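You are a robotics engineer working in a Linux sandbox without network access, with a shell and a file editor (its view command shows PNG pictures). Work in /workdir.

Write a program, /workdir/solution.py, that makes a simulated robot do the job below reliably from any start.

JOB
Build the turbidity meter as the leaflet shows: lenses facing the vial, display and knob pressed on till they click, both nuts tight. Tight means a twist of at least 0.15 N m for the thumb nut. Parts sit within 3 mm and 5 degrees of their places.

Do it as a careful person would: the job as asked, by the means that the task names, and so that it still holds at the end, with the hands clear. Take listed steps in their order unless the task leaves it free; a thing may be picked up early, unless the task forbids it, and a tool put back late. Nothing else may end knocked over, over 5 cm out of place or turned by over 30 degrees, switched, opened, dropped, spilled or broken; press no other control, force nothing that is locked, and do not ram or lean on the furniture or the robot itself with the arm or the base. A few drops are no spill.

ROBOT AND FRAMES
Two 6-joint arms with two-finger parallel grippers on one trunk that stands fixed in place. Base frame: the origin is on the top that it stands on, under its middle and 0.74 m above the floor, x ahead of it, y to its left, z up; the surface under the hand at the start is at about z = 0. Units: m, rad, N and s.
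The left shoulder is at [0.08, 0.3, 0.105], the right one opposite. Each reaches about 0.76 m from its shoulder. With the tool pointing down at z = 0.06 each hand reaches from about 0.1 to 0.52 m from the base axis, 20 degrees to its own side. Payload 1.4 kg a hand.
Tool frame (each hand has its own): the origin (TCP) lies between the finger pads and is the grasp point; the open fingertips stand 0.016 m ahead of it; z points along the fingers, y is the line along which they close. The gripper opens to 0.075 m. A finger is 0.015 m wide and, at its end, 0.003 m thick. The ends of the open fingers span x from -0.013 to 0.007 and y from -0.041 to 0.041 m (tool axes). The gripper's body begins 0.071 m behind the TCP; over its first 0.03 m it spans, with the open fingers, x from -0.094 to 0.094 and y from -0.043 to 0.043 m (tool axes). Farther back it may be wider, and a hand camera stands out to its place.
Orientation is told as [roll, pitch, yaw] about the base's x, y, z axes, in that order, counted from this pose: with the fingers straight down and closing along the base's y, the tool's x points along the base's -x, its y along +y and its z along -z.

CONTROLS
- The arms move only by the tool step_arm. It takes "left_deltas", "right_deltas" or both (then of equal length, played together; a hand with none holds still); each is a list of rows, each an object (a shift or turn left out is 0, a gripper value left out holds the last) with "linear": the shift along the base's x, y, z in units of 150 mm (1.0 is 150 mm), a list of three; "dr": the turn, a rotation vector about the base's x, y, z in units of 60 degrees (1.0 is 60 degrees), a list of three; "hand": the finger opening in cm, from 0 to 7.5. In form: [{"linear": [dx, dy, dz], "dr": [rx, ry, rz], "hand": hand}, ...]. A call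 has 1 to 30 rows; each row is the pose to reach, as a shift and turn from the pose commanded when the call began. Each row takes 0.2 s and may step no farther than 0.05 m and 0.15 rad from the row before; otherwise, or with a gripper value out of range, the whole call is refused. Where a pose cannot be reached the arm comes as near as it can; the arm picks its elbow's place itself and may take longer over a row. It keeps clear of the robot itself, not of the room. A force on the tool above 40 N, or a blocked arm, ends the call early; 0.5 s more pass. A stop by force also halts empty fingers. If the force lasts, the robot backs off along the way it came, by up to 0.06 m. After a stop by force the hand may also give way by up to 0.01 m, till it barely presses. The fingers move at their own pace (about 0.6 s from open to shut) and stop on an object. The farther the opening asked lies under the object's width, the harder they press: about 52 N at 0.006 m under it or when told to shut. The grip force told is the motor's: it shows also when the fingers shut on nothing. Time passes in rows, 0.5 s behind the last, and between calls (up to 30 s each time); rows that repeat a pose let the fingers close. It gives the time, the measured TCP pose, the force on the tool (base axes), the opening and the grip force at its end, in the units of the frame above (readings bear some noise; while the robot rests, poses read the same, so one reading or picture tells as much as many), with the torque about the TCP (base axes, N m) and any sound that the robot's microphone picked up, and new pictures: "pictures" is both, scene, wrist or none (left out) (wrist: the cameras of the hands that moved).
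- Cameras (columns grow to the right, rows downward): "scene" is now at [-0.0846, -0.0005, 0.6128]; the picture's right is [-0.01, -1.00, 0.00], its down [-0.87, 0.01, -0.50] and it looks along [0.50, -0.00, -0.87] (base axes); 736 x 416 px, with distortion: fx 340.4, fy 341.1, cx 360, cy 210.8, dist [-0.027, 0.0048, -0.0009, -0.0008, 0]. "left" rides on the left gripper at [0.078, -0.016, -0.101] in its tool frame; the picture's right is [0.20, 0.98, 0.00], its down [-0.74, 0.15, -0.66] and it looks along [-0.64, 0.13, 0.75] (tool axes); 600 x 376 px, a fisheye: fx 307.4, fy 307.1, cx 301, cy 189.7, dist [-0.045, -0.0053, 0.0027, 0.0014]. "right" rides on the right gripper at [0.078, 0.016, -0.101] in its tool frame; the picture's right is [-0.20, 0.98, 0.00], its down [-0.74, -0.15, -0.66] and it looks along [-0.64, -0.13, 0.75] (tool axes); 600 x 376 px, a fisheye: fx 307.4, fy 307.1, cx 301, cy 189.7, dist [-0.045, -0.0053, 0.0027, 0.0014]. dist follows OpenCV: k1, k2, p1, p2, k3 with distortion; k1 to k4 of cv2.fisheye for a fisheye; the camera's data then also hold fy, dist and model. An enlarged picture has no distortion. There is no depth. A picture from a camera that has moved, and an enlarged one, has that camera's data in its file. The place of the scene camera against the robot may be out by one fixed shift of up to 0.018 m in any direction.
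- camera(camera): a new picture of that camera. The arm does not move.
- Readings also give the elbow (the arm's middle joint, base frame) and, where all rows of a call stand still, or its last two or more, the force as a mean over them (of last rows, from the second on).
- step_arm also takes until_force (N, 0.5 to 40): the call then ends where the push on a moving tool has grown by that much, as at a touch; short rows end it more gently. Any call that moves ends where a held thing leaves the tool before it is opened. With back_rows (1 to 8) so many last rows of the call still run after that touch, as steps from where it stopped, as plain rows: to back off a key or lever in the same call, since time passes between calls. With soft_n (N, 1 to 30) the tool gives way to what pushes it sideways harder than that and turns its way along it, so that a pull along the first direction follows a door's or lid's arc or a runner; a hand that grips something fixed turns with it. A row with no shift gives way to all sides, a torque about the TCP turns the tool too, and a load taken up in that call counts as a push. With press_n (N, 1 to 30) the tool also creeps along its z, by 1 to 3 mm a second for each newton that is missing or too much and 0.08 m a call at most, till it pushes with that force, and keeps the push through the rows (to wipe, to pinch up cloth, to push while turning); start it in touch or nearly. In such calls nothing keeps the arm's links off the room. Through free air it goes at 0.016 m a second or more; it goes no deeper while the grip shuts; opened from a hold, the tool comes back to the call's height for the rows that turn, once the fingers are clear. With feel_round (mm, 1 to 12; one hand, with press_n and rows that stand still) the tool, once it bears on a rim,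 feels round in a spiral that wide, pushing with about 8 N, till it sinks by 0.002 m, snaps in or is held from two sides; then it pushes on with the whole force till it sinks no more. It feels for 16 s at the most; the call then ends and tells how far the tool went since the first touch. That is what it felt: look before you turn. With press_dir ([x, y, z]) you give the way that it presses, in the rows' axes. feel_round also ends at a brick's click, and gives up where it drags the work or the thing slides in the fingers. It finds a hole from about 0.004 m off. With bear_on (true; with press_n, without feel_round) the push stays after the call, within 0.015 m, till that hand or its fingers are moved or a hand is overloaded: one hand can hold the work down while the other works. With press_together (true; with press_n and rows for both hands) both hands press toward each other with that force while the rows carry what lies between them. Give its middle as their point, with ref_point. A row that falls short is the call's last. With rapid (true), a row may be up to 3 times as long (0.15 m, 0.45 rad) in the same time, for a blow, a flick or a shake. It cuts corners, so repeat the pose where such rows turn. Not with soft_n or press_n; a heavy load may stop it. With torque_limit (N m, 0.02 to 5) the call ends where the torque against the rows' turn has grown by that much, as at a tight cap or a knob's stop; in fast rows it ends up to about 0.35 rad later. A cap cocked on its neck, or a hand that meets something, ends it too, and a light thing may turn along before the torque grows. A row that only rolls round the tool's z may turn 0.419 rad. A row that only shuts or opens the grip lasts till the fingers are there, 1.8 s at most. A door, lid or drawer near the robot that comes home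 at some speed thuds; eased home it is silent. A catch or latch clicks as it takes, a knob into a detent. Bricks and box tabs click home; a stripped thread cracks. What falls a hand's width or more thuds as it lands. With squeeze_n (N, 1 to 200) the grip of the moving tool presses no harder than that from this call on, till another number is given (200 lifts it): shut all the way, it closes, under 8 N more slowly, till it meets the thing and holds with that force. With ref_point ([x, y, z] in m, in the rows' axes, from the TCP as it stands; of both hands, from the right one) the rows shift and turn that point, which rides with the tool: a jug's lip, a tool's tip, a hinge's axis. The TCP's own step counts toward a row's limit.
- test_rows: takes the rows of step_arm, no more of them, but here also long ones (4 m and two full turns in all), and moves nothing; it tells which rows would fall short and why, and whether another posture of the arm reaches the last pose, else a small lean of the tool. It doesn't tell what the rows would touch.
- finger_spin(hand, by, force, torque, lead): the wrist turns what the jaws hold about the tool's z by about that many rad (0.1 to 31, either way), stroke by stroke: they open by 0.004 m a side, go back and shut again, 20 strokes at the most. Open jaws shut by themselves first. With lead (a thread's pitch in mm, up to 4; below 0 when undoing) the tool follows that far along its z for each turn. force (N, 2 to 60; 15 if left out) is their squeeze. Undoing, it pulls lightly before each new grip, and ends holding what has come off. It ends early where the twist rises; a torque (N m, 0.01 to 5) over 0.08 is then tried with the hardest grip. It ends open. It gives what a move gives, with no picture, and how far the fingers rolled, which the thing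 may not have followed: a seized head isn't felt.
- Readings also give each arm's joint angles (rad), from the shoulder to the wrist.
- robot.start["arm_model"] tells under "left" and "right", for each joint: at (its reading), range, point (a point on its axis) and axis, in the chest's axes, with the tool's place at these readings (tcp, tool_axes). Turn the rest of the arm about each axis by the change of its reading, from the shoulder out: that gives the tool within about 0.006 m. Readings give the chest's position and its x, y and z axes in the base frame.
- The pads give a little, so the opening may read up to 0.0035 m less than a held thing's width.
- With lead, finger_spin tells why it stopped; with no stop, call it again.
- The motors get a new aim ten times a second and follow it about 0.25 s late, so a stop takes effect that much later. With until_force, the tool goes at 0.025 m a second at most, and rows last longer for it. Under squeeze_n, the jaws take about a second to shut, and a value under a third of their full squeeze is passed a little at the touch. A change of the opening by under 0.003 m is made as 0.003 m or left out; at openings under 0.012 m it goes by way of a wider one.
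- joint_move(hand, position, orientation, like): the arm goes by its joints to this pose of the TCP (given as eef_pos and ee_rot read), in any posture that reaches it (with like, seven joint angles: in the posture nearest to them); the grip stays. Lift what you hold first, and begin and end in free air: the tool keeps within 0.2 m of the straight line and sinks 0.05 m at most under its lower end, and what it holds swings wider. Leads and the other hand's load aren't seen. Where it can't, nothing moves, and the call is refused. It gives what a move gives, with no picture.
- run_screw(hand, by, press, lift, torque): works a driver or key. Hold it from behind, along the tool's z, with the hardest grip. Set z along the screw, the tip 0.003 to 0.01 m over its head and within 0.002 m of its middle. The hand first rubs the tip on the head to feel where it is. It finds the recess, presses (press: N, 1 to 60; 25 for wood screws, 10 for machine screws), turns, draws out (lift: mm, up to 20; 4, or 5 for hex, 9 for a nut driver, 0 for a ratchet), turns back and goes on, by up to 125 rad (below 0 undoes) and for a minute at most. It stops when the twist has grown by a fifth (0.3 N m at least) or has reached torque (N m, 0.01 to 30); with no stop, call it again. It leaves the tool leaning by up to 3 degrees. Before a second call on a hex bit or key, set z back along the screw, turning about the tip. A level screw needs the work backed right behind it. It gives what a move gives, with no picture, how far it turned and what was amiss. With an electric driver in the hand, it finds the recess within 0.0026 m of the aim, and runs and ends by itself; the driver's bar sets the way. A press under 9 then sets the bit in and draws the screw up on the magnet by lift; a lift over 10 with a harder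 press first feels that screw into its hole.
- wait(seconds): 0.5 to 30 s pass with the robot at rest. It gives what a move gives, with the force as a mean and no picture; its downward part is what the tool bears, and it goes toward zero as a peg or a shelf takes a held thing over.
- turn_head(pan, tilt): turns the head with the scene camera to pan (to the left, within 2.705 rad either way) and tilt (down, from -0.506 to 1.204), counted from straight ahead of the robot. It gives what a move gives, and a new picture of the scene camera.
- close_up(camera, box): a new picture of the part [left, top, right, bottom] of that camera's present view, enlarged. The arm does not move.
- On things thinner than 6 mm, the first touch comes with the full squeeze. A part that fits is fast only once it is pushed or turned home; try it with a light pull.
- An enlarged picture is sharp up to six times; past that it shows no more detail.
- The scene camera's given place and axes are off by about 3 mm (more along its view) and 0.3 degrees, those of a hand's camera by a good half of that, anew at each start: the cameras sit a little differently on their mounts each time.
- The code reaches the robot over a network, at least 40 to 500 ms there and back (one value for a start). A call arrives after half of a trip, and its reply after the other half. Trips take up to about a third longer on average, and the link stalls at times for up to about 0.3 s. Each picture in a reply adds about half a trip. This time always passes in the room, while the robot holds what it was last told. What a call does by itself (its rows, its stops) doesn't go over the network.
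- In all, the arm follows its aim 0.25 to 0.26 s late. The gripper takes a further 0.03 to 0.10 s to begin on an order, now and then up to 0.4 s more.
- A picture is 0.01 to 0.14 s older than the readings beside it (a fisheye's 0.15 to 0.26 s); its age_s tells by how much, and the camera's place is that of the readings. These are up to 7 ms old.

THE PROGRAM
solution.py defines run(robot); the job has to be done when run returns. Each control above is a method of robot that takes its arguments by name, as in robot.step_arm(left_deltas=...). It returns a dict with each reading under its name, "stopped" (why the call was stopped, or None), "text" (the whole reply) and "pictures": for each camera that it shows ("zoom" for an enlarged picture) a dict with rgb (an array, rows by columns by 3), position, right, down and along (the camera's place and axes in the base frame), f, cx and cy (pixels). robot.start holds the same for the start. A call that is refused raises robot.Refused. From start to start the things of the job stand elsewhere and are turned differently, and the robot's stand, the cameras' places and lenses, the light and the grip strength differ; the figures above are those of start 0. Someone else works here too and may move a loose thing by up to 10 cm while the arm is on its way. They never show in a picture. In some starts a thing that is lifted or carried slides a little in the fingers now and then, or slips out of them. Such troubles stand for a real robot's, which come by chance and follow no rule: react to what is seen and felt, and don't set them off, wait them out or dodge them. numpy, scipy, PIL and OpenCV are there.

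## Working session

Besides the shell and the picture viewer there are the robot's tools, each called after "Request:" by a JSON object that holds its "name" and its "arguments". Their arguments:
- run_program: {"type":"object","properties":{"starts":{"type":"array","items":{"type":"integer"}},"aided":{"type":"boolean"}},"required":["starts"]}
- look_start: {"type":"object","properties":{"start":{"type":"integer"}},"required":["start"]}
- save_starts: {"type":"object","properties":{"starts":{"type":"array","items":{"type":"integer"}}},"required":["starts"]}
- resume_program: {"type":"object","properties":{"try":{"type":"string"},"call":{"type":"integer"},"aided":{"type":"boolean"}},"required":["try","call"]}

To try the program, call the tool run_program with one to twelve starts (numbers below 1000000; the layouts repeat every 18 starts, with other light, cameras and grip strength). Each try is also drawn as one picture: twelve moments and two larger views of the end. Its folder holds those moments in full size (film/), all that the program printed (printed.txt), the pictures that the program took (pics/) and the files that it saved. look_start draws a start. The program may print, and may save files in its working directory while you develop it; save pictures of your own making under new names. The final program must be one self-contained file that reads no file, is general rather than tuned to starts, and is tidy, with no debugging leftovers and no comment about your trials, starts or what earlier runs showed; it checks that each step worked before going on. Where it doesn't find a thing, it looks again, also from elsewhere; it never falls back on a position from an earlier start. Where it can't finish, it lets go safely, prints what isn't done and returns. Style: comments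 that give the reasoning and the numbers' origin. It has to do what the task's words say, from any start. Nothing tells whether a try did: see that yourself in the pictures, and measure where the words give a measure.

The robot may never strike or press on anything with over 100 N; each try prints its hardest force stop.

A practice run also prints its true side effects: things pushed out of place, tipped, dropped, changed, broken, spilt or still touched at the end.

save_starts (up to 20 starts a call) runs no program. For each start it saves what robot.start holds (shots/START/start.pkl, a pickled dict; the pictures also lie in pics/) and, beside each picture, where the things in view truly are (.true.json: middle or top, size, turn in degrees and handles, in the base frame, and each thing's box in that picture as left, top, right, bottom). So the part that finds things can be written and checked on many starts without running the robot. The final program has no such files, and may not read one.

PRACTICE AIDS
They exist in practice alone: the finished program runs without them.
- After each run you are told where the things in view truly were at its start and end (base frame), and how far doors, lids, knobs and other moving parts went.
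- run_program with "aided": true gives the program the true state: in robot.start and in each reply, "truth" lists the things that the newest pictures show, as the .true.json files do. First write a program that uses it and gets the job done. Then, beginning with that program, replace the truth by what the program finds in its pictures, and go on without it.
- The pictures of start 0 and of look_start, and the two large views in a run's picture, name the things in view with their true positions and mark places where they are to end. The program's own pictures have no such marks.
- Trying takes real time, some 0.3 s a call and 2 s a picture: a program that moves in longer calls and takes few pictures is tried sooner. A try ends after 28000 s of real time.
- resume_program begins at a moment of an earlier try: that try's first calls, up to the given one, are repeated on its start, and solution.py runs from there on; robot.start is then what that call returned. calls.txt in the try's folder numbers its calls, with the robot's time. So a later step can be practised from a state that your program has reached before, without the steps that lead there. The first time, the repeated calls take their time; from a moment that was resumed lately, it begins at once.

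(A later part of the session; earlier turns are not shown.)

```bash
cd /workdir; cat src/d_fitting.py src/e_arms.py
```

```text
# ----------------------------------------------------------------------------
# Fitting a model's edges to pictures.
# ----------------------------------------------------------------------------

class Edges:
    """The edge points of a shape that one picture should show, and the colour step at each."""

    def __init__(self, picture, shape, T, others, grain, most=260):
        self.picture, self.middle = picture, shape.middle
        sharp, shown, along, facing, vague, pale = shape.edges_from(apply(inverse(T), picture.eye))
        keep = np.flatnonzero(facing & picture.shows(picture.project(apply(T, shown))))
        keep = keep[thinned(len(keep), 2 * most)]
        sight = apply(T, sharp[keep]) - picture.eye
        across = unit(np.cross(sight, along[keep] @ T[:3, :3].T))
        aside = max(0.3, 0.6 * grain) * across
        rays = unit(np.vstack([sight, sight + aside, sight - aside]))
        depth, colour = cast([(shape, T), *others], picture.eye, rays)
        depth, colour = depth.reshape(3, -1), colour.reshape(3, -1, 3)
        step = colour[1] - colour[2]
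        # Seen: nothing stands before it, on at least one side. Steps under 15 % are no use.
        clear = depth > norm(sight) - 0.7
        seen = np.flatnonzero((clear[0] | (clear[1] & clear[2])) & ((norm(step) > 0.25) | pale[keep]))
        seen = seen[thinned(len(seen), most)]
        self.index = keep[seen]
        self.points, self.vague, self.pale, step = shown[self.index], vague[self.index], pale[self.index], step[seen]
        # Shade and shine change brightness more than hue, so brightness counts half.
        self.way = unit(step - 0.5 * step.mean(1, keepdims=True))
        self.size = np.where(self.pale, 0.35, np.minimum(dot(step, self.way), 1.5))
        placed, along = apply(T, self.points), along[self.index] @ T[:3, :3].T
        self.pixels = picture.project(placed)
        self.along = unit(picture.project(placed + 0.1 * along) - self.pixels)
        self.normal = self.along[:, ::-1] * [1, -1]
        side = dot(picture.project(placed + 0.1 * across[seen]) - self.pixels, self.normal)
        self.normal *= np.sign(side)[:, None]

    def along_way(self, steps):
        """How much of these (points, places, 3) colour steps is of the expected sort."""
        return np.where(self.pale[:, None], norm(steps), dot(steps, self.way[:, None]))

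    def trace(self, level, reach):
        """Find the peaks of the expected colour step within `reach` pixels across each edge."""
        self.scale = 2 ** level
        across = np.arange(-reach - 2, reach + 3) * self.scale
        line = self.pixels[:, None] + across[:, None] * self.normal[:, None]
        profile = sum(self.picture.colours(line + k * self.scale * self.along[:, None], level)
                      for k in (-1.5, 0, 1.5)) / 3
        slope = self.along_way((profile[:, 2:] - profile[:, :-2]) / (profile.mean(1, keepdims=True) + DARK))
        left, mid, right = slope[:, :-2], slope[:, 1:-1], slope[:, 2:]
        peak = (mid >= left) & (mid > right) & (mid > FAINTEST) & self.picture.shows(line[:, 2:-2], 0)
        shift = 0.5 * (right - left) / np.maximum(2 * mid - left - right, 1e-6)
        self.peaks = across[2:-2] + np.clip(shift, -0.5, 0.5) * self.scale
        # A step counts fully from about a third of the expected size on.
        self.strength = peak * np.tanh(mid / (0.2 * self.size)[:, None])

    def match(self, T, width, swell=0.0):
        """Per point: the way to the likeliest peak, its weight, and the effect on it of the pose
        and of the share by which the shape swells."""
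        outward = (self.points - self.middle) @ T[:3, :3].T
        placed = apply(T, self.points) + swell * outward
        pixels = self.picture.project(placed)
        gap = self.peaks - dot(pixels - self.pixels, self.normal)[:, None]
        weight = self.strength * np.exp(-0.5 * (gap / width[:, None]) ** 2)
        best = (np.arange(len(gap)), weight.argmax(1))
        slope = np.stack([dot(self.picture.project(placed + 0.1 * axis) - pixels, self.normal) / 0.1
                          for axis in np.eye(3)], 1)
        return gap[best], weight[best], np.c_[slope, np.cross(placed - T[:3, 3], slope), dot(slope, outward)]


FAINTEST = 0.035  # a step of the logarithm over two pixels that stands clear of the grain


def thinned(count, most):
    return np.linspace(0, count - 1, min(count, most)).round().astype(int)


def level_for(picture, point, grain):
    """How often to halve a picture so that a pixel at that point covers about `grain` mm."""
    return int(np.clip(np.round(np.log2(grain / picture.pixel_size(point))), 0, 4))


class Fit:
    """A fitted pose, its covariance, and the share of edges found."""

    def __init__(self, T, covariance, quality, count):
        self.T, self.covariance = T, covariance
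        self.quality, self.count = quality, count


def refine(pictures, shape, start, prior, covariance, others=(), grains=(1.0, 0.4, 0.15)):
    """Draw a shape's edges onto the pictures' edges, from coarse to fine."""
    # Blur and glare make a thing look a tenth of a millimetre larger or smaller. So its size is
    # an unknown, too; else a small part would seem to tell its distance too well.
    T, swell, belief = start, 0.0, np.pad(np.linalg.inv(covariance), (0, 1))
    belief[6, 6] = (0.001 + 0.1 / shape.reach) ** -2
    for grain in grains:
        middle, sets = apply(T, shape.middle), []
        for picture in pictures:
            level = level_for(picture, middle, grain)
            size = picture.pixel_size(middle)
            edges = Edges(picture, shape, T, others, size * 2 ** level)
            if len(edges.points):
                edges.trace(level, 5)
                # Flutes and roundings leave edges 0.12 mm off the model, however sharp the picture.
                edges.noise = np.maximum(0.5 * edges.scale, np.hypot(0.12, edges.vague) / size)
                sets.append(edges)
        count = sum(len(edges.points) for edges in sets)
        if count < 12:
            return Fit(start, covariance, 0.0, count)
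        for width in (5.0, 3.5, 2.5, 2.0):
            information, pull, found = np.zeros((7, 7)), np.zeros(7), 0.0
            for edges in sets:
                gap, weight, J = edges.match(T, width * edges.noise, swell)
                found += weight.sum()
                # Neighbours err alike: a picture counts as 25 independent points at most.
                weight = weight * min(1.0, 25 / len(gap)) / edges.noise ** 2
                information += J.T @ (J * weight[:, None])
                pull += J.T @ (weight * gap)
            step = np.linalg.solve(information + belief, pull + belief @ np.r_[difference(prior, T), -swell])
            T, swell = changed(T, step[:6]), swell + step[6]
    return Fit(T, np.linalg.inv(information + belief)[:6, :6], found / count, count)


def sweep(picture, shape, T, others, grain, reach, axes):
    """Score all shifts of up to `reach` mm along two axes; returns the best few (score, pose)."""
    middle = apply(T, shape.middle)
    level = level_for(picture, middle, grain)
    grain = picture.pixel_size(middle) * 2 ** level
    edges = Edges(picture, shape, T, others, grain, most=120)
    if len(edges.points) < 12:
        return []
    ticks = np.arange(-int(reach / grain / 1.4), int(reach / grain / 1.4) + 1) * grain * 1.4
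    shifts = (ticks[:, None, None] * axes[0] + ticks[:, None] * axes[1]).reshape(-1, 3)
    placed = apply(T, edges.points)
    moves = np.stack([(picture.project(placed + 5 * axis) - picture.project(placed - 5 * axis)) / 10
                      for axis in np.eye(3)], 1)
    pixels = edges.pixels[:, None] + shifts @ moves
    across = 1.2 * 2 ** level * edges.normal[:, None]
    ratio = (picture.colours(pixels + across, level) + DARK) / (
        picture.colours(pixels - across, level) + DARK)
    step = edges.along_way(np.log(ratio))
    score = np.tanh(np.maximum(step, 0) / (0.3 * edges.size)[:, None]).mean(0)
    grid = score.reshape(len(ticks), -1).astype(np.float32)
    tops = np.flatnonzero(grid >= cv2.dilate(grid, np.ones((3, 3))))
    return [(score[i], changed(T, np.r_[shifts[i], 0, 0, 0]))
            for i in tops[np.argsort(-score[tops])[:3]]]


def locate(pictures, shape, prior, covariance, others=(), reach=0.0, yaws=(0.0,), up=UP):
    """Search `reach` mm round the prior, across `up`, at these turns; then refine the best."""
    grain = float(np.clip(shape.reach / 30, 0.5, 1.3))
    first = unit(np.cross(up, np.eye(3)[np.argmin(np.abs(up))]))
    starts = [found for yaw in yaws if reach for found in sweep(
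        pictures[0], shape, changed(prior, np.r_[0, 0, 0, yaw * up]), others, grain, reach,
        (first, np.cross(up, first)))]
    starts.sort(key=lambda found: -found[0])
    starts = [T for score, T in starts[:3] if score > 0.8 * starts[0][0]] or [prior]
    fits = [refine(pictures, shape, T, prior, covariance, others, (grain, grain / 2)) for T in starts]
    best = max(fits, key=lambda fit: fit.quality)
    return refine(pictures, shape, best.T, prior, covariance, others, (0.25, 0.12))


# ----------------------------------------------------------------------------
# The arms. Joints: swing, shoulder, elbow, wrist pitch, wrist lean, roll. The
# lengths and ranges are those of robot.start["arm_model"].
# ----------------------------------------------------------------------------

SIDES = {'left': 1, 'right': -1}
DOWN = pose(turn=(0, np.pi, 0))  # the tool's axes with the fingers straight down
UPPER_ARM, FOREARM, CRANK, WRIST = 264.0, np.hypot(245, 60), np.arctan2(60, 245), 74.0
WRIST_IN_TOOL = np.array([-44.0, 0.0, -166.3])
RANGE = np.array([[-2.57, -1.52, 0.05, -1.525, -1.52, -2.05], [2.57, 2.05, 3.04, 1.525, 1.52, 2.05]])
# What the readings keep to: the command lies up to 0.03 rad from them, and the elbow stays bent.
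LOWEST = np.array([-2.5, -0.75, 0.45, -1.45, -1.45, -2.0])
HIGHEST = np.array([2.5, 1.9, 2.7, 1.49, 1.45, 2.0])


def shoulder(side):
    return np.array([60.0, 300.0 * SIDES[side], 105.0])


def forward(side, q):
    swing, lift, elbow, pitch, lean, roll = q
    slope = lift + elbow - np.pi / 2
    tip = slope + pitch - np.pi / 2
    r = 20 + UPPER_ARM * np.sin(lift) + FOREARM * np.cos(slope - CRANK) - WRIST * np.sin(tip)
    z = UPPER_ARM * np.cos(lift) - FOREARM * np.sin(slope - CRANK) - WRIST * np.cos(tip)
    return (upright(*shoulder(side), swing) @ pose((r, 0, z), (0, tip, 0)) @ pose(turn=(lean, 0, 0))
            @ upright(yaw=roll) @ DOWN @ pose(-WRIST_IN_TOOL))


def joints_for(side, T):
    """Out of reach, the arm comes out stretched, which no range allows."""
    x, y, z = apply(T, WRIST_IN_TOOL) - shoulder(side)
    swing = np.arctan2(y, x)
    M = upright(yaw=-swing) @ T @ DOWN
    tip = np.arctan2(M[0, 2], M[2, 2])
    r, z = np.hypot(x, y) - 20 + WRIST * np.sin(tip), z + WRIST * np.cos(tip)
    d = np.hypot(r, z)
    lift = np.arctan2(r, z) - np.arccos(np.clip(
        (UPPER_ARM ** 2 + d * d - FOREARM ** 2) / (2 * UPPER_ARM * d), -1, 1))
    slope = np.arctan2(UPPER_ARM * np.cos(lift) - z, r - UPPER_ARM * np.sin(lift)) + CRANK
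    return np.array([swing, lift, slope + np.pi / 2 - lift, tip - slope + np.pi / 2,
                     -np.arcsin(np.clip(M[1, 2], -1, 1)), np.arctan2(M[1, 0], M[1, 1])])


class Belief:
    """One Kalman filter over both arms' errors and the places of the things on the table."""

    def __init__(self):
        self.x, self.P = np.zeros(0), np.zeros((0, 0))

    def add(self, mean, deviation):
        """New unknowns; returns where they stand in the state."""
        count = len(self.x)
        self.x = np.r_[self.x, mean]
        self.P = np.pad(self.P, (0, len(mean)))
        index = np.arange(count, len(self.x))
        self.reset(index, mean, deviation)
        return index

    def reset(self, index, mean, deviation):
        self.x[index] = mean
        self.P[index] = self.P[:, index] = 0
        self.P[index, index] = np.square(deviation)

    def loosen(self, index, covariance):
        self.P[np.ix_(index, index)] += covariance

    def update(self, H, S, change, covariance):
        """H x, believed with covariance S, turns out changed by so much, with this covariance."""
        gain = self.P @ H.T @ np.linalg.inv(S)
        self.x += gain @ change
        self.P -= gain @ (S - covariance) @ gain.T
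        self.P = (self.P + self.P.T) / 2


# An arm's errors, as (mean, deviation): six joint offsets (the wrist's make up the "2 to 6
# degrees"), sag of shoulder and elbow per 300 mm of lever, lean of the base, a fixed shift,
# and last what none of these explains at the present pose: play in the gears, mostly.
ERRORS = np.array([(0, 0.5), (0, 0.6), (0, 0.6), (0, 4), (0, 2.5), (0, 2.5), (-0.25, 0.3), (-0.7, 0.5),
                   (0, 0.3), (-0.55, 0.5), *[(0, 25)] * 3, *[(0, 0.9)] * 3, *[(0, 0.25)] * 3])
ERRORS[[*range(10), 16, 17, 18]] *= DEG


class Eye:
    """A camera that rides on a frame, its `tool`, whose true pose the filter holds."""

    held = None

    def photo(self, points=None):
        """A picture placed in the tool's frame: the whole view, or a close-up round these points."""
        if points is None:
            data = self.link.call('camera', camera=self.side)['pictures'][self.side]
        else:
            box = self.lens.box_round(points)
            data = self.link.call('close_up', camera=self.side, box=box)['pictures']['zoom']
        return Picture(data, self.lens.T)


class Head(Eye):
    """The scene camera, which stays turned to the table. It may be out by 18 mm and 0.3 degrees."""

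    side, fingers = 'scene', Group([])

    def __init__(self, link, belief):
        self.link, self.belief = link, belief
        data = link.call('turn_head', pan=0, tilt=1.05)['pictures']['scene']
        self.mount = pose(camera_pose(data)[:3, 3])
        self.lens = Picture(data, inverse(self.mount) @ camera_pose(data))
        self.index = belief.add(np.zeros(6), np.repeat([9, 0.35 * DEG], 3))

    @property
    def tool(self):
        return changed(self.mount, self.belief.x[self.index])

    def sensitivity(self):
        return np.eye(len(self.belief.x))[self.index]


class Arm(Eye):
    """One arm with its hand camera. Poses are true ones unless they are called read."""

    def __init__(self, link, belief, side):
        self.link, self.belief, self.side = link, belief, side
        self.index = belief.add(*ERRORS.T)
        self.held = self.grasp = self.grip = None
        # Rows count from the pose last `sent`; friction leaves the joints behind it by `lag`.
        self.sent, self.lag, self.bearing = self.read, np.zeros(6), False
        # The errors' shifts cancel at the pose that the arm starts in, to a few millimetres.
        H = self.sensitivity()[:3]
        S = H @ belief.P @ H.T + 16 * np.eye(3)
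        belief.update(H, S, (self.read - self.tool)[:3, 3], 0 * S)
        # The camera's place on its mount is found from the fingers that it sees.
        data = link.robot.start['pictures'][side]
        self.lens = Picture(data, inverse(self.read) @ camera_pose(data))
        fit = refine([self.lens], self.fingers, EYE, EYE, spread(3, 0.1), grains=(1.6, 1.6, 0.8, 0.4, 0.4))
        self.lens.T = inverse(fit.T) @ self.lens.T

    def reading(self, name):
        return self.link.last[f'{self.side}_{name}']

    @property
    def read(self):
        turn = Rotation.from_euler('xyz', self.reading('ee_rot')).as_rotvec()
        return pose(1000 * np.array(self.reading('eef_pos')), turn) @ DOWN

    @property
    def joints(self):
        return joints_for(self.side, self.read)

    @property
    def tool(self):
        return self.true_pose(self.joints, self.belief.x[self.index])

    @property
    def opening(self):
        return 1000 * self.reading('gripper_width')

    @property
    def fingers(self):
        return fingers_at(self.opening)

    def bends(self, q, errors):
        """How far the true joints lie from these readings."""
        lever = np.cos(q[0]), np.sin(q[0]), 0
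        reach = (forward(self.side, q)[:3, 3] - shoulder(self.side)) @ lever - 20
        bend = errors[:6].copy()
        bend[1:3] -= errors[6:8] * [reach, reach - UPPER_ARM * np.sin(q[1])] / 300
        return bend

    def footing(self, errors):
        base = shoulder(self.side)
        return pose(base + errors[10:13], (*errors[8:10], 0)) @ pose(-base)

    def true_pose(self, q, errors):
        T = self.footing(errors) @ forward(self.side, q + self.bends(q, errors))
        return changed(T, errors[13:])

    def joints_at(self, T):
        """The joint readings at which the tool truly has this pose."""
        errors = self.belief.x[self.index]
        q = joints_for(self.side, inverse(self.footing(errors)) @ changed(T, -errors[13:]))
        return q - self.bends(q - errors[:6], errors)

    def slack(self, T):
        """How far each joint stays from its lower and its upper end. The robot holds the readings
        to the ranges, but the true joints meet their stops, too, 0.04 rad beyond them."""
        read, true = self.joints_at(T), joints_for(self.side, T)
        return np.minimum([read - LOWEST, HIGHEST - read], np.array([true - LOWEST, HIGHEST - true]) + 0.04)

    def within_reach(self, T):
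        """The joints for this pose, with the tool leaned outward as far as elbow and wrist need it."""
        outward = unit((T[:3, 3] - shoulder(self.side)) * [1, 1, 0])
        for lean in np.arange(0, 50) * DEG:
            leaned = changed(T, np.r_[0, 0, 0, lean * np.cross(outward, UP)])
            if self.slack(leaned)[[0, 1], [2, 3]].min() > -0.01:
                break
        return self.joints_at(leaned)

    def sensitivity(self):
        """How the tool's true pose depends on the filter's state."""
        H, q, errors = np.zeros((6, len(self.belief.x))), self.joints, self.belief.x[self.index]
        T = self.true_pose(q, errors)
        for column, step in zip(self.index, 1e-5 * np.eye(len(errors))):
            H[:, column] = difference(self.true_pose(q, errors + step), T) / 1e-5
        return H

    def command(self, name, **arguments):
        """Any control that moves this arm. What play there was is forgotten with the way gone."""
        before = self.read
        reply = self.link.call(name, **arguments)
        way = difference(self.read, before)
        kept = np.exp(-(norm(way[:3]) + 150 * norm(way[3:]) + 6) / 120)
        local, belief = self.index[13:], self.belief
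        belief.x[local] *= kept
        belief.P[local] *= kept
        belief.P[:, local] *= kept
        belief.loosen(local, np.diag(ERRORS[13:, 1] ** 2 * (1 - kept ** 2)))
        return reply

    def commands(self, path, lag=0):
        """The poses to command for the readings to follow this path of joint angles."""
        return [forward(self.side, np.clip(q + lag, *RANGE)) for q in path]

    def rows(self, commands, opening=None):
        steps = [difference(T, self.sent) for T in commands]
        hand = {} if opening is None else {'hand': float(opening) / 10}
        return [{'linear': (step[:3] / 150).tolist(), 'dr': (step[3:] / (60 * DEG)).tolist(), **hand}
                for step in steps]

    def play(self, path, opening=None, bearing=False, lag=None, **options):
        """Run through these joint readings; returns why the arm stopped short, or None.

        The command leads by the lag last seen in free air. `bearing` tells that the hand may end up
        pushing on something: it then stays behind for another reason, which is not made up for.
        """
        poses = self.commands(path, self.lag if lag is None else lag)
        poses = [T for A, B in zip([self.sent] + poses, poses) for T in straight(A, B, 45)]
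        for first in range(0, len(poses), 30):
            batch = poses[first:first + 30]
            reply = self.command('step_arm', **{f'{self.side}_deltas': self.rows(batch, opening)}, **options)
            self.sent = batch[-1]
            stopped = reply['stopped'] or ('out of reach' if 'out of reach' in reply['text'] else None)
            if stopped:
                self.sent = self.read
                break
        self.bearing = bearing and not stopped
        if not self.bearing:
            self.lag = joints_for(self.side, self.sent) - self.joints
        return stopped

    @property
    def aim(self):
        """The joint readings that the present command is meant to bring about."""
        return joints_for(self.side, self.sent) - self.lag

    def go(self, *poses, stride=12, **options):
        """Short straight moves through these poses, with a pause at each."""
        path = [forward(self.side, self.aim)]
        for T in poses:
            path += straight(path[-1], forward(self.side, self.within_reach(T)), stride)
            path += path[-1:]
        return self.play([joints_for(self.side, T) for T in path[1:]], **options)

    def set_fingers(self, opening, **options):
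        return self.play([self.aim], opening, self.bearing, **options)


def straight(A, B, stride):
    """Poses from A (left out) to B, at most `stride` mm and 0.14 rad apart."""
    way = difference(B, A)
    count = int(max(norm(way[:3]) / stride, norm(way[3:]) / 0.14)) + 1
    return [changed(A, way * (i + 1) / count) for i in range(count)]


class Link:
    """The robot, its newest readings, and whether a catch has been heard."""

    def __init__(self, robot):
        self.robot, self.last, self.clicked = robot, robot.start, False

    def call(self, name, **arguments):
        reply = getattr(self.robot, name)(**arguments)
        if 'left_eef_pos' in reply:
            self.last = reply
            self.clicked |= bool(re.search('heard:.*(snap|click)', reply['text']))
        return reply
```

```bash
cd /workdir; cat src/fa_bench.py src/fb_colours.py src/g_planning.py
```

```text
# ----------------------------------------------------------------------------
# The things on the table, and measuring them with a hand camera.
# ----------------------------------------------------------------------------

HIDDEN = ('block', 'lamp', 'beam', 'scatter', 'battery')  # under the cover
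SURE = 0.5  # the share of a model's edges that a true match shows at the least


class Thing:
    """A part. The filter holds its x, y and yaw; `rest` is how it stands or lies there."""

    def __init__(self, belief, kind, chassis):
        self.belief, self.kind, self.shape, self.chassis = belief, kind, SHAPES[kind], chassis
        self.index = belief.add(np.zeros(3), np.ones(3))
        self.rest, self.lost = EYE, True
        self.seat = None  # once it is built in: its pose in the chassis
        self.turns = 0  # how far a nut has been screwed on

    def put(self, T, shift=1.5, turn=3.0):
        yaw, self.seat, self.lost = yaw_of(T), None, False
        self.belief.reset(self.index, (*T[:2, 3], yaw), (shift, shift, turn * DEG))
        self.rest = inverse(upright(*T[:2, 3], 0, yaw)) @ T

    def loosen(self, shift, turn):
        self.belief.loosen(self.index, np.diag([shift, shift, turn * DEG]) ** 2)

    @property
    def T(self):
        if self.seat is not None:
            return self.chassis.T @ self.seat
        x, y, yaw = self.belief.x[self.index]
        return upright(x, y, 0, yaw) @ self.rest


class Bench:
    """All that is known of the table."""

    def __init__(self, robot):
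        self.link, self.belief = Link(robot), Belief()
        self.arms = [Arm(self.link, self.belief, side) for side in SIDES]
        self.head = Head(self.link, self.belief)
        self.chassis = Thing(self.belief, 'chassis', None)
        self.things = [self.chassis] + [Thing(self.belief, kind, self.chassis) for kind in STEPS]
        self.clutter = []

    def first(self, kind):
        return next(thing for thing in self.things if thing.kind == kind)

    @property
    def loose(self):
        held = [arm.held for arm in self.arms]
        return [thing for thing in self.things if thing.seat is None and not thing.lost and thing not in held]

    @property
    def built(self):
        return [thing for thing in self.things if thing.seat is not None]

    def members(self, thing):
        """The chassis comes with all that is built into it."""
        return [thing] + (self.built if thing is self.chassis else [])

    def model(self, thing):
        if thing is not self.chassis:
            return thing.shape
        covered = self.first('cover').seat is not None
        return Group([(thing.shape, EYE)] + [(part.shape, part.seat) for part in self.built
                                             if not (covered and part.kind in HIDDEN)])

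    def standing(self, without=()):
        return [(thing.shape, thing.T) for thing in self.loose + self.built if thing not in without]

    def scene(self, eye, without=()):
        """What this camera may see, in its tool's frame."""
        back = inverse(eye.tool)
        things = [(shape, back @ T) for shape, T in self.standing(without)] + [(eye.fingers, EYE)]
        if eye.held not in (None, *without):
            things.append((eye.held.shape, eye.grip))
        return things

    def expect(self, eye, thing):
        """A thing's pose in the tool's frame, how that depends on the state, and its covariance."""
        tool, T = eye.tool, thing.T
        H = -eye.sensitivity()
        H[:3] -= skew(T[:3, 3] - tool[:3, 3]) @ H[3:]
        H[[0, 1, 5], thing.index] = 1
        H = np.kron(np.eye(2), tool[:3, :3].T) @ H
        # The models themselves are good to a tenth of a millimetre.
        return inverse(tool) @ T, H, H @ self.belief.P @ H.T + spread(0.12, 0.12)

    def fit(self, eye, pictures, thing, reach=45):
        """Fit a thing's edges, searching as far round its believed pose as that is in doubt."""
        prior, _, S = self.expect(eye, thing)
        doubt, turn = np.sqrt(np.diag(S)[:3].max()), np.sqrt(S[5, 5])
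        shape = self.model(thing)
        step = 3 / shape.reach
        count = 0 if thing.kind in ROUND else min(6, int(2.5 * turn / step + 0.5))
        return locate(pictures, shape, prior, S, self.scene(eye, self.members(thing)),
                      min(reach, 3 * doubt + 2), step * np.arange(-count, count + 1), up=eye.tool[2, :3])

    def learn(self, eye, thing, fit, least=SURE):
        """Take a fit into the filter if it can be believed. Returns if it was."""
        prior, H, S = self.expect(eye, thing)
        change = difference(fit.T, prior)
        # 30 is far out in the tail of the chi-square with six degrees of freedom.
        if fit.quality < least or fit.count < 30 or change @ np.linalg.solve(S + spread(1, 0.7), change) > 30:
            return False
        # The filter is linear, so a large change is trusted to some percent only.
        rough = np.linalg.inv(fit.covariance + spread(0.03 * norm(change[:3]), 0.03 * norm(change[3:]) / DEG))
        self.belief.update(H, S, change, np.linalg.inv(rough + 1e-3 * np.linalg.inv(S)))
        return True

    def observe(self, eye, pictures, thing, least=SURE):
        return self.learn(eye, thing, self.fit(eye, pictures, thing), least)

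    def fit_either_way(self, eye, picture, thing, reach=45):
        """Most parts look much the same after half a turn, so both ways are tried. The thing is left
        turned the better way; returns that fit."""
        fit, rest = self.fit(eye, [picture], thing, reach), thing.rest
        if thing.kind in ROUND + ('battery',):
            return fit
        thing.rest = rest @ upright(yaw=np.pi)
        other = self.fit(eye, [picture], thing, reach)
        say('   WAYS', thing.kind, round(fit.quality, 2), round(other.quality, 2))
        if other.quality > fit.quality + 0.02:
            return other
        thing.rest = rest
        return fit

    def in_view(self, arm, thing):
        """The size in pixels of what the camera shows of a thing, or 0."""
        corners = apply(inverse(arm.tool) @ thing.T, thing.shape.corners)
        shown = arm.lens.shows(arm.lens.project(corners), 10).mean()
        distance = norm(corners.mean(0) - arm.lens.eye)
        size = thing.shape.reach * arm.lens.f[0] / distance
        return size * shown if shown > 0.6 and distance < 420 else 0

    def look_round(self, arm, most=6):
        """Learn the arm's errors from the largest things in its whole view."""
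        picture = arm.photo()
        things = [thing for thing in self.loose if thing.kind != 'vial' and self.in_view(arm, thing) > 12]
        things.sort(key=lambda thing: -self.in_view(arm, thing))
        return sum(self.observe(arm, [picture], thing, 0.6) for thing in things[:most])

    def measure_grip(self, arm, pictures, least=SURE):
        """Measure how the held part sits in the fingers. Returns if it was found there.

        Between flat pads it can only slide along them and pitch about the line that joins them.
        """
        shape, scene = arm.held.shape, self.scene(arm, [arm.held])
        kept = locate(pictures, shape, arm.grip, spread([0.6, 0.4, 0.5], [0.5, 0.8, 0.7]), scene)
        slid = locate(pictures, shape, arm.grip, spread([8, 0.4, 8], [0.7, 12, 1]), scene, 14,
                      np.arange(-20, 21, 5) * DEG, np.array([0.0, 1.0, 0.0]))
        fit = slid if slid.quality > kept.quality + 0.05 else kept
        if fit.quality > least:
            arm.grip = fit.T
        return fit.quality > least


# ----------------------------------------------------------------------------
# Searching the table by colour. This gives the rough places from which edges
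# are fitted.
# ----------------------------------------------------------------------------

# Brightness and two hues, from logarithms of red, green and blue. Shade changes brightness, so
# that counts half.
TONES = np.array([unit(np.ones(3)) / 2, unit(np.array([1.0, 0, -1])), unit(np.array([-1.0, 2, -1]))])


def lattice(centre, half, step):
    """A square of points on a level plane."""
    ticks = np.arange(-int(half / step), int(half / step) + 1) * step
    return centre + np.stack(np.broadcast_arrays(ticks[:, None], ticks, 0.0), -1)


class Chart:
    """A camera's whole view, and the colour that the bare table has at each place in it."""

    def __init__(self, eye, centre):
        self.eye, self.picture = eye, eye.photo()
        pixels = self.pixels(self.picture, lattice(centre, 200, 10))
        table = np.median(np.log(self.picture.colours(pixels)[self.picture.shows(pixels)] + DARK), 0)
        logs = np.log(self.picture.rgb[::4, ::4].astype(np.float32) + DARK)
        # The light varies over the table; a blur over the pixels that look like wood follows it.
        for width in (0.15, 0.1, 0.07):
            weight = np.exp(-0.5 * (norm((logs - table) @ TONES.T)[..., None] / width) ** 2)
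            total, share = (cv2.GaussianBlur(image, (0, 0), 7) for image in (weight * logs, weight))
            table = (total + 1e-3 * table) / (share[..., None] + 1e-3)
        self.table = table.astype(np.float32)

    def pixels(self, picture, points):
        return picture.project(apply(inverse(self.eye.tool), points))

    def tones(self, picture, points, step):
        """How the picture differs from bare table at a lattice of points; zero outside it."""
        pixels = self.pixels(picture, points)
        level = level_for(picture, apply(inverse(self.eye.tool), points.mean((0, 1))), 0.7 * step)
        table = cv2.remap(self.table, (self.pixels(self.picture, points) / 4).astype(np.float32), None,
                          cv2.INTER_LINEAR, borderMode=cv2.BORDER_REPLICATE)
        tones = (np.log(picture.colours(pixels, level) + DARK) - table) @ TONES.T
        return (tones * picture.shows(pixels, 0)[..., None]).astype(np.float32)

    def matches(self, picture, shape, poses, reach, step):
        """Slide a shape up to `reach` mm from these poses, which share their place, and compare
        its looks with the picture. Returns (likeness, pose) at each peak; 1 is a perfect match."""
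        middle, origin = poses[0][:3, 3] + shape.middle * UP, apply(self.eye.tool, picture.eye)
        slant = norm((middle - origin)[:2]) / abs((middle - origin)[2])
        half = (int((shape.reach + min(slant, 2) * middle[2] * 0.6) / step) + 3) * step
        points = lattice(middle, half + step / 2, step)
        rays = unit(points.reshape(-1, 3) - origin)
        seen = self.tones(picture, lattice(middle, half + reach + step / 2, step), step)
        scores = []
        for T in poses:
            depth, colour = cast([(shape, T)], origin, rays)
            looks = cv2.GaussianBlur(((colour - TABLE) @ TONES.T).reshape(points.shape).astype(np.float32),
                                     (0, 0), 0.6)
            # A rim of table counts in, so that a patch of a larger thing matches badly.
            window = cv2.dilate((depth < np.inf).reshape(points.shape[:2]).astype(np.float32), np.ones((5, 5)))
            scores.append(2 * cv2.matchTemplate(seen, looks, cv2.TM_CCORR) / (
                cv2.matchTemplate(dot(seen, seen), window, cv2.TM_CCORR) + (looks ** 2).sum() + 1e-6))
        best, which = np.max(scores, 0), np.argmax(scores, 0)
        shifts = lattice(0, len(best) / 2 * step, step)
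        peaks = np.argwhere(best >= cv2.dilate(best, np.ones((5, 5))))
        return [(best[i, j], pose(shifts[i, j]) @ poses[which[i, j]]) for i, j in peaks]

    def guesses(self, shape):
        """Where on the table the whole view might show a shape, the likeliest first."""
        origin, step = apply(self.eye.tool, self.picture.eye), float(np.clip(shape.reach / 9, 2, 6))
        # Within cells of this size the line of sight turns by 9 degrees at most.
        size, found = 0.3 * origin[2], []
        for x, y in itertools.product(np.arange(size / 2, 560, size), np.arange(size / 2 - 560, 560, size)):
            centre = np.array([x, y, 0])
            if norm(centre - origin) < 1.8 * origin[2] and self.picture.shows(self.pixels(self.picture, centre), -40):
                found += self.matches(self.picture, shape, turns_of(shape, centre, step), size / 2 + step, step)
        found.sort(key=lambda match: -match[0])
        for i, (likeness, T) in enumerate(found[:100]):
            if all(norm(T[:2, 3] - other[:2, 3]) > 12 + shape.reach / 2 for _, other in found[:i]):
                yield likeness, T


def turns_of(shape, place, step):
    """Poses of a shape at one place, so many that its ends move by two steps from one to the next."""
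    count = 1 if any(shape is SHAPES[kind] for kind in ROUND) else int(np.pi * shape.reach / step) + 1
    return [upright(*place[:2], 0, yaw) for yaw in np.arange(count) * 2 * np.pi / count]


# ----------------------------------------------------------------------------
# Choosing grasps and ways.
# ----------------------------------------------------------------------------

# Per part, the best first: the yaw of the tool, the width between the pads, and where the
# fingertips go: x, and height over the foot. They stay 2.5 mm or more over the table and over the
# rim of the part's seat. The board has only 2.5 mm of edge over its rim, so its header is best.
CARD_PINCHES = [(90, 20, 0, 19), (0, 8.1, 0, 19)]
PINCHES = {
    'block': [(0, 46, 0, 7.5), (90, 58, 0, 7.5)],
    'lamp': CARD_PINCHES, 'beam': CARD_PINCHES, 'scatter': CARD_PINCHES,
    'battery': [(0, 42, 0, 10), (90, 24, 0, 10)],
    'board': [(0, 14, -7, 12), (90, 60, 0, 2.5)],
    'display': [(0, 30, 0, 3), (90, 34, 0, 3)],
    'cover': [(0, 60, x, 14) for x in (-3, -35, 35)],
    'nut': [(0, 24, 0, 6)], 'vial': [(0, 24.8, 0, 47)], 'knob': [(0, 19, 0, 4)], 'hood': [(0, 40, 0, 12)],
}
TIP = pose((0, 0, 16))  # the fingertips in the tool's frame


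class Grasp:
    """T is the tool's pose in the part's frame."""

    def __init__(self, T, width, rank, pitch):
        self.T, self.width, self.pitch = T, width, abs(pitch)
        self.cost = min(rank, 1) + self.pitch / 12  # it grows whenever the grasp has failed
        self.opening = min(75.0, width + 12)


def grasps_of(kind):
    """Pitching the tool about the line between its pads lets it reach farther out."""
    turns = range(0, 360, 20) if kind in ROUND else (0, 180)
    return [Grasp(upright(x, 0, z + 4 * abs(np.sin(pitch * DEG)), (yaw + turn) * DEG)
                  @ pose(turn=(0, pitch * DEG, 0)) @ DOWN @ inverse(TIP), width, rank, pitch)
            for rank, (yaw, width, x, z) in enumerate(PINCHES[kind]) for turn in turns
            for pitch in (0, -10, 10, -20, 20, -28, 28)]


GRASPS = {kind: grasps_of(kind) for kind in PINCHES}


def block_points(x, y, z, step):
    """Points on the faces of a box with these (low, high) ranges."""
    ticks = [np.linspace(low, high, int((high - low) / step) + 2) for low, high in (x, y, z)]
    grid = np.stack(np.meshgrid(*ticks), -1).reshape(-1, 3)
    return grid[np.any((grid == grid.min(0)) | (grid == grid.max(0)), 1)]


def outline_of(shape, margin=0, step=6):
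    """Points on a box round a shape."""
    return block_points(*zip(shape.corners.min(0) - margin, shape.corners.max(0) + margin), step)


def finger_points():
    """Points on a finger's pad and back, closer together than a stud is thick."""
    points = []
    for z in np.arange(16, -57, -4.0):
        front, back, thick = min(6.9, 20.1 - z), -4 - 0.92 * (16 - z), np.interp(-z, (-16, 16, 56), (2.5, 8, 25))
        for x in np.linspace(front, back, int((front - back) / 5) + 2):
            points += [(x, 0, z), (x, np.interp(x, (back, front), (min(thick, 5), thick)), z)]
    return np.array(points)


FINGER_POINTS = finger_points()
BODY_POINTS = np.vstack([block_points((-100, 22), (-62, 62), (-100, -57), 14),  # the fingers' slides
                         block_points((22, 96), (-43, 43), (-125, -71), 14),  # the camera
                         block_points((-94, 6), (-45, 45), (-250, -100), 30)])  # the wrist


def hand_points(opening):
    return np.vstack([(FINGER_POINTS + [0, opening / 2, 0]) * [1, side, 1] for side in (1, -1)])


# The head's mast and the arms' feet with their plates, as a hand camera shows them.
FIXTURES = [(Shape([disc(0, 0, 110, 0, 55, BLACK), disc(0, 0, 84, 0, 105, BLACK), disc(-10, 0, 60, 0, 600, BLACK),
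                    *(disc(60, y, 84, 0, 150, BLACK) for y in (-300, 300))], 50), EYE)]
PLATES = [(Shape([box(60, y, 76, 204, 0, 2, BLACK) for y in (-300, 300)], 50), EYE)]


def room(T, opening, things):
    """The clearance of a hand at this pose; the body counts 8 mm larger than it is."""
    tips, body = apply(T, hand_points(opening)), apply(T, BODY_POINTS)
    return min(clearance(tips, things, 8), tips[:, 2].min() + 2, clearance(body, things, 16) - 8,
               body[:, 2].min() - 8)


def lift_for(T, grasp, kind):
    """How far over a grasp the open fingers clear the part, which stands at T."""
    corners = SHAPES[kind].corners
    top = apply(T, corners[corners[:, 2] < {'cover': 40, 'board': 27}.get(kind, 99)])[:, 2].max()
    return top + 5 - apply(T @ grasp.T, hand_points(0))[:, 2].min()


def strain(arm, T, lift):
    """A cost that grows as joints near their ends at this tool pose or over it; inf beyond them."""
    slack = min(arm.slack(raised(T, height)).min() for height in (0, lift))
    return 10 * max(0, 0.15 - slack) if slack > 0 else np.inf


def crowding(T, opening, things):
    gap = room(T, opening, things)
    return 0.6 * max(0, 5 - gap) if gap > 1 else np.inf


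class Move:
    """One arm takes a part by one grasp and brings it to `seat` in the chassis, or else to `spot`."""

    def __init__(self, cost, arm, thing, grasp, seat=None, spot=None):
        self.cost, self.arm, self.thing, self.grasp, self.seat, self.spot = cost, arm, thing, grasp, seat, spot


DETOUR = 4.0  # what setting a part down and taking it again costs, against a cramped or tilted grasp


class Planner(Bench):
    def obstacles(self, without=None):
        return self.standing(self.members(without) if without else ()) + self.clutter + FIXTURES

    def park(self, arm, swing=1.8):
        """Swing an arm out to its side, out of the other's way and of the head camera's view."""
        q = np.array([swing * SIDES[arm.side], 0.3, 1.1, 1.3, 0, 0])
        if np.abs(arm.joints - q).max() > 0.2:
            goal = arm.true_pose(q, self.belief.x[arm.index])
            follow(arm, route(arm, goal, self.obstacles(), arm.opening, 120))

    def give_way(self, arm):
        for other in self.arms:
            if other is not arm:
                self.park(other)

    def allowed(self, arm, T):
        """The robot keeps its own margin round its body; within 50 mm of that, it is asked."""
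        if clearance(apply(T, BODY_POINTS), FIXTURES, 50) >= 50:
            return True
        self.give_way(arm)
        path = route(arm, T, [], 0, T[2, 3] + 30)
        rows = arm.rows(arm.commands([path[i] for i in thinned(len(path), 8)]))
        return 'last pose' not in self.link.call('test_rows', **{f'{arm.side}_deltas': rows})['text']

    def seats_for(self, kind):
        """The free places for this kind of part, in the chassis' frame."""
        carrier, places = SEATS[kind].carrier, SEATS[kind].places
        base = EYE if carrier == 'chassis' else self.first(carrier).seat
        taken = [thing.seat[:3, 3] for thing in self.things if thing.kind == kind and thing.seat is not None]
        return [base @ T for T in places if all(norm((base @ T)[:3, 3] - at) > 10 for at in taken)]

    def takes(self, thing, T, ways):
        """Moves for those of the ways {(arm, grasp): cost} that serve for a part at T, cheapest first."""
        things = self.obstacles(thing) + [(self.model(thing), T)]
        moves = []
        for (arm, grasp), cost in ways.items():
            cost += strain(arm, T @ grasp.T, lift_for(T, grasp, thing.kind))
            if cost < np.inf:
                cost += crowding(T @ grasp.T, grasp.opening, things)
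            if cost < np.inf:
                moves.append(Move(cost, arm, thing, grasp))
        moves.sort(key=lambda move: move.cost)
        return (move for move in moves if self.allowed(move.arm, T @ move.grasp.T))

    def seating(self, arm, thing, grasp):
        """The best move into a seat with this grasp, or None. A round part goes in at any yaw."""
        if grasp.pitch > 20:
            return None
        things, moves = self.obstacles(thing), []
        turns = np.arange(0, 360, 20) * DEG if thing.kind in ROUND else [0]
        for seat in (place @ upright(yaw=turn) for place in self.seats_for(thing.kind) for turn in turns):
            T = self.chassis.T @ seat @ grasp.T
            cost = strain(arm, T, SEATS[thing.kind].free + 6) + 0.2 * abs(arm.joints_at(T)[5])
            if cost < np.inf:
                cost += 2 * grasp.cost + crowding(T, grasp.width + 6, things)
            if cost < np.inf:
                moves.append(Move(cost, arm, thing, grasp, seat=seat))
        moves.sort(key=lambda move: move.cost)
        return next((move for move in moves if self.allowed(arm, self.chassis.T @ move.seat @ grasp.T)), None)

    def spots(self, thing):
        """Free places on the table to stand a part on, the nearest to the chassis first."""
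        things = self.obstacles(thing) + PLATES
        points = outline_of(thing.shape, step=12)
        places = [upright(x, y, 0, yaw * DEG) for x in range(140, 400, 30) for y in range(-270, 271, 30)
                  for yaw in range(0, 360, 30)]
        places.sort(key=lambda T: norm(T[:2, 3] - (self.chassis.T[:2, 3] + thing.T[:2, 3] + [440, 0]) / 4))
        return (T for T in places if clearance(apply(T, points), things, 25) > 20)

    def plan(self, thing):
        """The next move toward the part's seat: straight in, or by way of the table to grip anew."""
        ways = {(arm, grasp): grasp.cost for arm in self.arms for grasp in GRASPS[thing.kind]}
        best, starts = Move(np.inf, None, thing, None), {}
        for pick in self.takes(thing, thing.T, ways):
            if pick.cost >= best.cost:
                break
            if pick.cost < min(starts.values(), default=np.inf) + 2:
                starts[pick.arm, pick.grasp] = pick.cost
            end = self.seating(pick.arm, thing, pick.grasp)
            if end and pick.cost + end.cost < best.cost:
                best = Move(pick.cost + end.cost, pick.arm, thing, pick.grasp, seat=end.seat)
        if starts and best.cost > DETOUR + min(starts.values()):
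            ends = {(arm, grasp): end.cost for arm, grasp in ways for end in [self.seating(arm, thing, grasp)] if end}
            ends = {way: cost for way, cost in ends.items() if cost < min(ends.values()) + 1.5}
            floor = DETOUR + min(starts.values()) + min(ends.values(), default=np.inf)
            for count, spot in enumerate(self.spots(thing)):
                # Each further place that is tried lowers the demands.
                if best.cost <= floor + 0.5 + count / 100:
                    break
                first = next(self.takes(thing, spot, starts), None)
                second = first and next(self.takes(thing, spot, ends), None)
                if second and DETOUR + first.cost + second.cost < best.cost:
                    best = Move(DETOUR + first.cost + second.cost, first.arm, thing, first.grasp, spot=spot)
        return best if best.arm else None


def route(arm, goal, things, opening, floor):
    """Joint readings that take the hand up, across and down to the goal, as low as is clear."""
    start, errors = arm.tool, arm.belief.x[arm.index]
    points = np.vstack([hand_points(opening), BODY_POINTS])
    if arm.held:
        points = np.vstack([points, apply(arm.grip, outline_of(arm.held.shape))])
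    first, last = arm.joints, arm.within_reach(goal)
    count = int(max(np.abs(last - first) / [0.07, 0.07, 0.1, 0.1, 0.1, 0.11])) + 1
    across = [arm.true_pose(q, errors) for q in np.linspace(first, last, count + 1)]
    least = max(start[2, 3], goal[2, 3], floor)
    for height in np.arange(least, max(least + 1, 220), 12):
        high = [raised(T, height - T[2, 3]) for T in across]
        poses = (arm.true_pose(arm.within_reach(T), errors) for T in high[1:-1])
        if all(clearance(apply(T, points), things, 10) > 8 for T in poses):
            break
    path = straight(start, high[0], 25) + high[1:] + straight(high[-1], goal, 25)
    return [arm.within_reach(T) for T in path]


class Trouble(Exception):
    """A step did not work."""


def follow(arm, path, opening=None):
    stopped = arm.play(path, opening, lag=0)
    if stopped:
        raise Trouble(f'the {arm.side} arm was stopped on its way: {stopped}')
```

```bash
cd /workdir; cat src/h_handling.py
```

```text
# ----------------------------------------------------------------------------
# Picking up and setting down.
# ----------------------------------------------------------------------------

def apart(A, B):
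    """How far two tool poses lie apart; a turn counts as it shows 30 mm from the grasp point."""
    miss = difference(A, B)
    return norm(miss[:3]) + 30 * norm(miss[3:])


class Handler(Planner):
    def travel(self, arm, goal, opening=None):
        self.give_way(arm)
        width = max(arm.opening, opening or 0)
        path = route(arm, goal, self.obstacles(), width, 0 if arm.held else 95)
        if opening and opening > arm.opening + 3 and arm.tool[2, 3] < 92:
            # The fingers open only over the tallest part, the 64 mm of a stud.
            rise = next(i for i, q in enumerate(path) if forward(arm.side, q)[2, 3] > 90 or i > 3)
            follow(arm, path[:rise + 1])
            path = path[rise + 1:]
        follow(arm, path, opening)

    def come_to(self, arm, T, within):
        """Settle at a pose till the readings agree with it."""
        for _ in range(3):
            if arm.go(T):
                raise Trouble(f'the {arm.side} hand was stopped')
            if apart(arm.tool, T) < within:
                break

    def close_look(self, eye, thing, margin=8):
        return eye.photo(apply(inverse(eye.tool) @ thing.T, outline_of(thing.shape, margin, 60)))

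    def pick(self, move):
        arm, thing, grasp = move.arm, move.thing, move.grasp
        lift, rest = lift_for(thing.T, grasp, thing.kind), thing.rest
        self.travel(arm, raised(thing.T @ grasp.T, lift + 18), grasp.opening)
        thing.loosen(1.5, 2)
        self.look_round(arm)
        # Sideways errors are taken out while the fingers are still well over the part.
        if norm(difference(arm.tool, raised(thing.T @ grasp.T, lift))[:2]) > 4:
            self.come_to(arm, raised(thing.T @ grasp.T, lift + 8), 4)
        for count in range(3):
            self.come_to(arm, raised(thing.T @ grasp.T, lift), 1.2)
            picture = self.close_look(arm, thing)
            fit = self.fit(arm, [picture], thing) if count else self.fit_either_way(arm, picture, thing)
            if not self.learn(arm, thing, fit):
                thing.lost = True
                raise Trouble(f'the {thing.kind} is not where it was')
            if thing.rest is not rest:
                raise Trouble(f'the {thing.kind} stands the other way round')
            if apart(arm.tool, raised(thing.T @ grasp.T, lift)) < 2:
                break
        arm.go(thing.T @ grasp.T, stride=8)
        if apart(arm.tool, thing.T @ grasp.T) > 2.5:
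            arm.go(thing.T @ grasp.T)
        if apart(arm.tool, thing.T @ grasp.T) > 6:
            grasp.cost += 1
            raise Trouble(f'the fingers do not get round the {thing.kind}')
        arm.set_fingers(0, squeeze_n=30 if thing.kind == 'vial' else 200)
        arm.held, arm.grasp, arm.grip = thing, grasp, inverse(arm.tool) @ thing.T
        arm.grip[1, 3] = inverse(grasp.T)[1, 3]  # the fingers have centred it
        arm.go(raised(arm.tool, 10))
        self.check_grip(arm)

    def holds(self, arm):
        """The pads give, so the opening reads up to 3.5 mm under the width."""
        return -4.5 < arm.opening - arm.grasp.width < 2

    def check_grip(self, arm, picture=None):
        if not self.holds(arm):
            raise Trouble(f'the {arm.held.kind} is not in the hand')
        if not self.measure_grip(arm, [picture or arm.photo(apply(arm.grip, outline_of(arm.held.shape, 8, 60)))]):
            # It may have slid out of that picture.
            if not self.measure_grip(arm, [arm.photo(apply(arm.grip, outline_of(arm.held.shape, 20, 60)))], 0.35):
                raise Trouble(f'the {arm.held.kind} cannot be made out in the hand')

    def let_go(self, arm):
        """Open the fingers, and lift them clear of the part."""
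        thing, T = arm.held, arm.tool @ arm.grip
        arm.set_fingers(min(75, arm.grasp.width + 6))
        arm.held = None
        arm.go(raised(arm.tool, lift_for(T, Grasp(inverse(arm.grip), 0, 0, 0), thing.kind) + 6))

    def set_down(self, arm, spot):
        thing = arm.held
        self.travel(arm, raised(spot, 12) @ inverse(arm.grip))
        self.look_round(arm)
        if self.holds(arm):
            self.measure_grip(arm, [arm.photo(apply(arm.grip, outline_of(thing.shape, 12, 60)))])
        else:
            raise Trouble(f'the {thing.kind} is not in the hand')
        self.come_to(arm, raised(spot, 5) @ inverse(arm.grip), 1.5)
        # The arm lags by up to 4 mm, so the part just touches the table.
        arm.go(raised(spot, -4) @ inverse(arm.grip), stride=4, bearing=True)
        T = arm.tool @ arm.grip
        thing.put(upright(*T[:2, 3], 0, yaw_of(T)))
        self.let_go(arm)
        thing.lost = not self.observe(arm, [self.close_look(arm, thing)], thing)


# ----------------------------------------------------------------------------
# Finding the parts.
# ----------------------------------------------------------------------------

class Finder(Handler):
    def hover(self, arm, x, y):
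        """Hold the hand camera 230 mm over the table, looking outward past this place."""
        away = np.array([x, y]) - shoulder(arm.side)[:2]
        self.travel(arm, upright(x, y, 130, 0.5 * np.arctan2(away[1], away[0])) @ DOWN, None if arm.held else 75)

    def charts(self):
        """Views of the table: from the head past the arms in two postures, then from the hands."""
        swings = (1.8, 0) if abs(self.arms[0].joints[0]) + abs(self.arms[1].joints[0]) > 0.2 else (None, 1.8)
        for swing in swings:
            for arm in self.arms if swing is not None else ():
                self.park(arm, swing)
            chart = Chart(self.head, np.array([280, 0, 0]))
            self.find_leaflet(chart.picture)
            yield chart
        for arm in self.arms:
            for x, y in ((330, 80), (200, 80), (330, 300), (230, 330), (150, 490)):
                self.hover(arm, x, y * SIDES[arm.side])
                self.look_round(arm)
                yield Chart(arm, arm.tool[:3, 3] * [1, 1, 0])

    def find_leaflet(self, picture):
        """It stands behind the parts and faces the robot; the arms have to keep off it."""
        tool = self.head.tool
        found = [match for yaw in np.arange(-10, 11, 2) * DEG for y in (-170, 0, 170)
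                 for match in sweep(picture, LEAFLET, inverse(tool) @ upright(510, y, 0, yaw), [], 3, 90, tool[:2, :3])]
        score, T = max(found, key=lambda match: match[0])
        say('LEAFLET', round(score, 2), (tool @ T)[:3, 3])
        if score > 0.3:
            self.clutter = [(LEAFLET, tool @ T)]

    def confirm(self, chart, thing, T):
        """Take a close-up of a guess; a part has to match there in colours and in edges."""
        eye, shape = chart.eye, self.model(thing)
        thing.put(T)
        picture, step = self.close_look(eye, thing, 18), float(np.clip(shape.reach / 16, 0.8, 4))
        likeness, T = max(chart.matches(picture, shape, turns_of(shape, T[:3, 3], step), 15, step),
                          key=lambda match: match[0])
        # Its place is left open, so that the filter ties it to this camera's errors.
        thing.put(T, 25, 5)
        fit = self.fit_either_way(eye, picture, thing, 6) if likeness > 0.55 else None
        thing.lost = not (fit and likeness + fit.quality > 1.3 and self.learn(eye, thing, fit))
        say('  CONFIRM', thing.kind, T[:2, 3], round(yaw_of(thing.T) / DEG), round(likeness, 2), fit and round(fit.quality, 2), 'NO' if thing.lost else '')
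        return not thing.lost

    def search(self, chart, thing):
        origin, tried = apply(chart.eye.tool, chart.picture.eye), 0
        others = self.standing(self.members(thing))
        for likeness, T in chart.guesses(self.model(thing)):
            if likeness < 0.5 or tried == 4:
                break
            middle = apply(T, thing.shape.middle * [1, 1, 0.5])
            behind = cast(self.clutter, origin, unit(middle - origin)[None])[0][0] < norm(middle - origin) - 30
            if not behind and clearance(middle[None], others + FIXTURES) > 4:
                tried += 1
                if self.confirm(chart, thing, T):
                    break

    def find(self, wanted):
        """Look for all that is lost, the largest first, till these things are found."""
        charts = self.charts()
        while any(thing.lost for thing in wanted):
            chart = next(charts, None)
            if chart is None:
                return False
            for thing in sorted(self.things, key=lambda thing: -thing.shape.reach):
                if thing.lost:
                    self.search(chart, thing)
        return True

    def survey(self):
        """Find all parts; then a hand camera shows how far the head camera is out."""
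        self.find(self.things)
        for arm in self.arms:
            self.hover(arm, 270, 110 * SIDES[arm.side])
            self.look_round(arm)
        self.park(arm)
        self.find_leaflet(self.head.photo())
```

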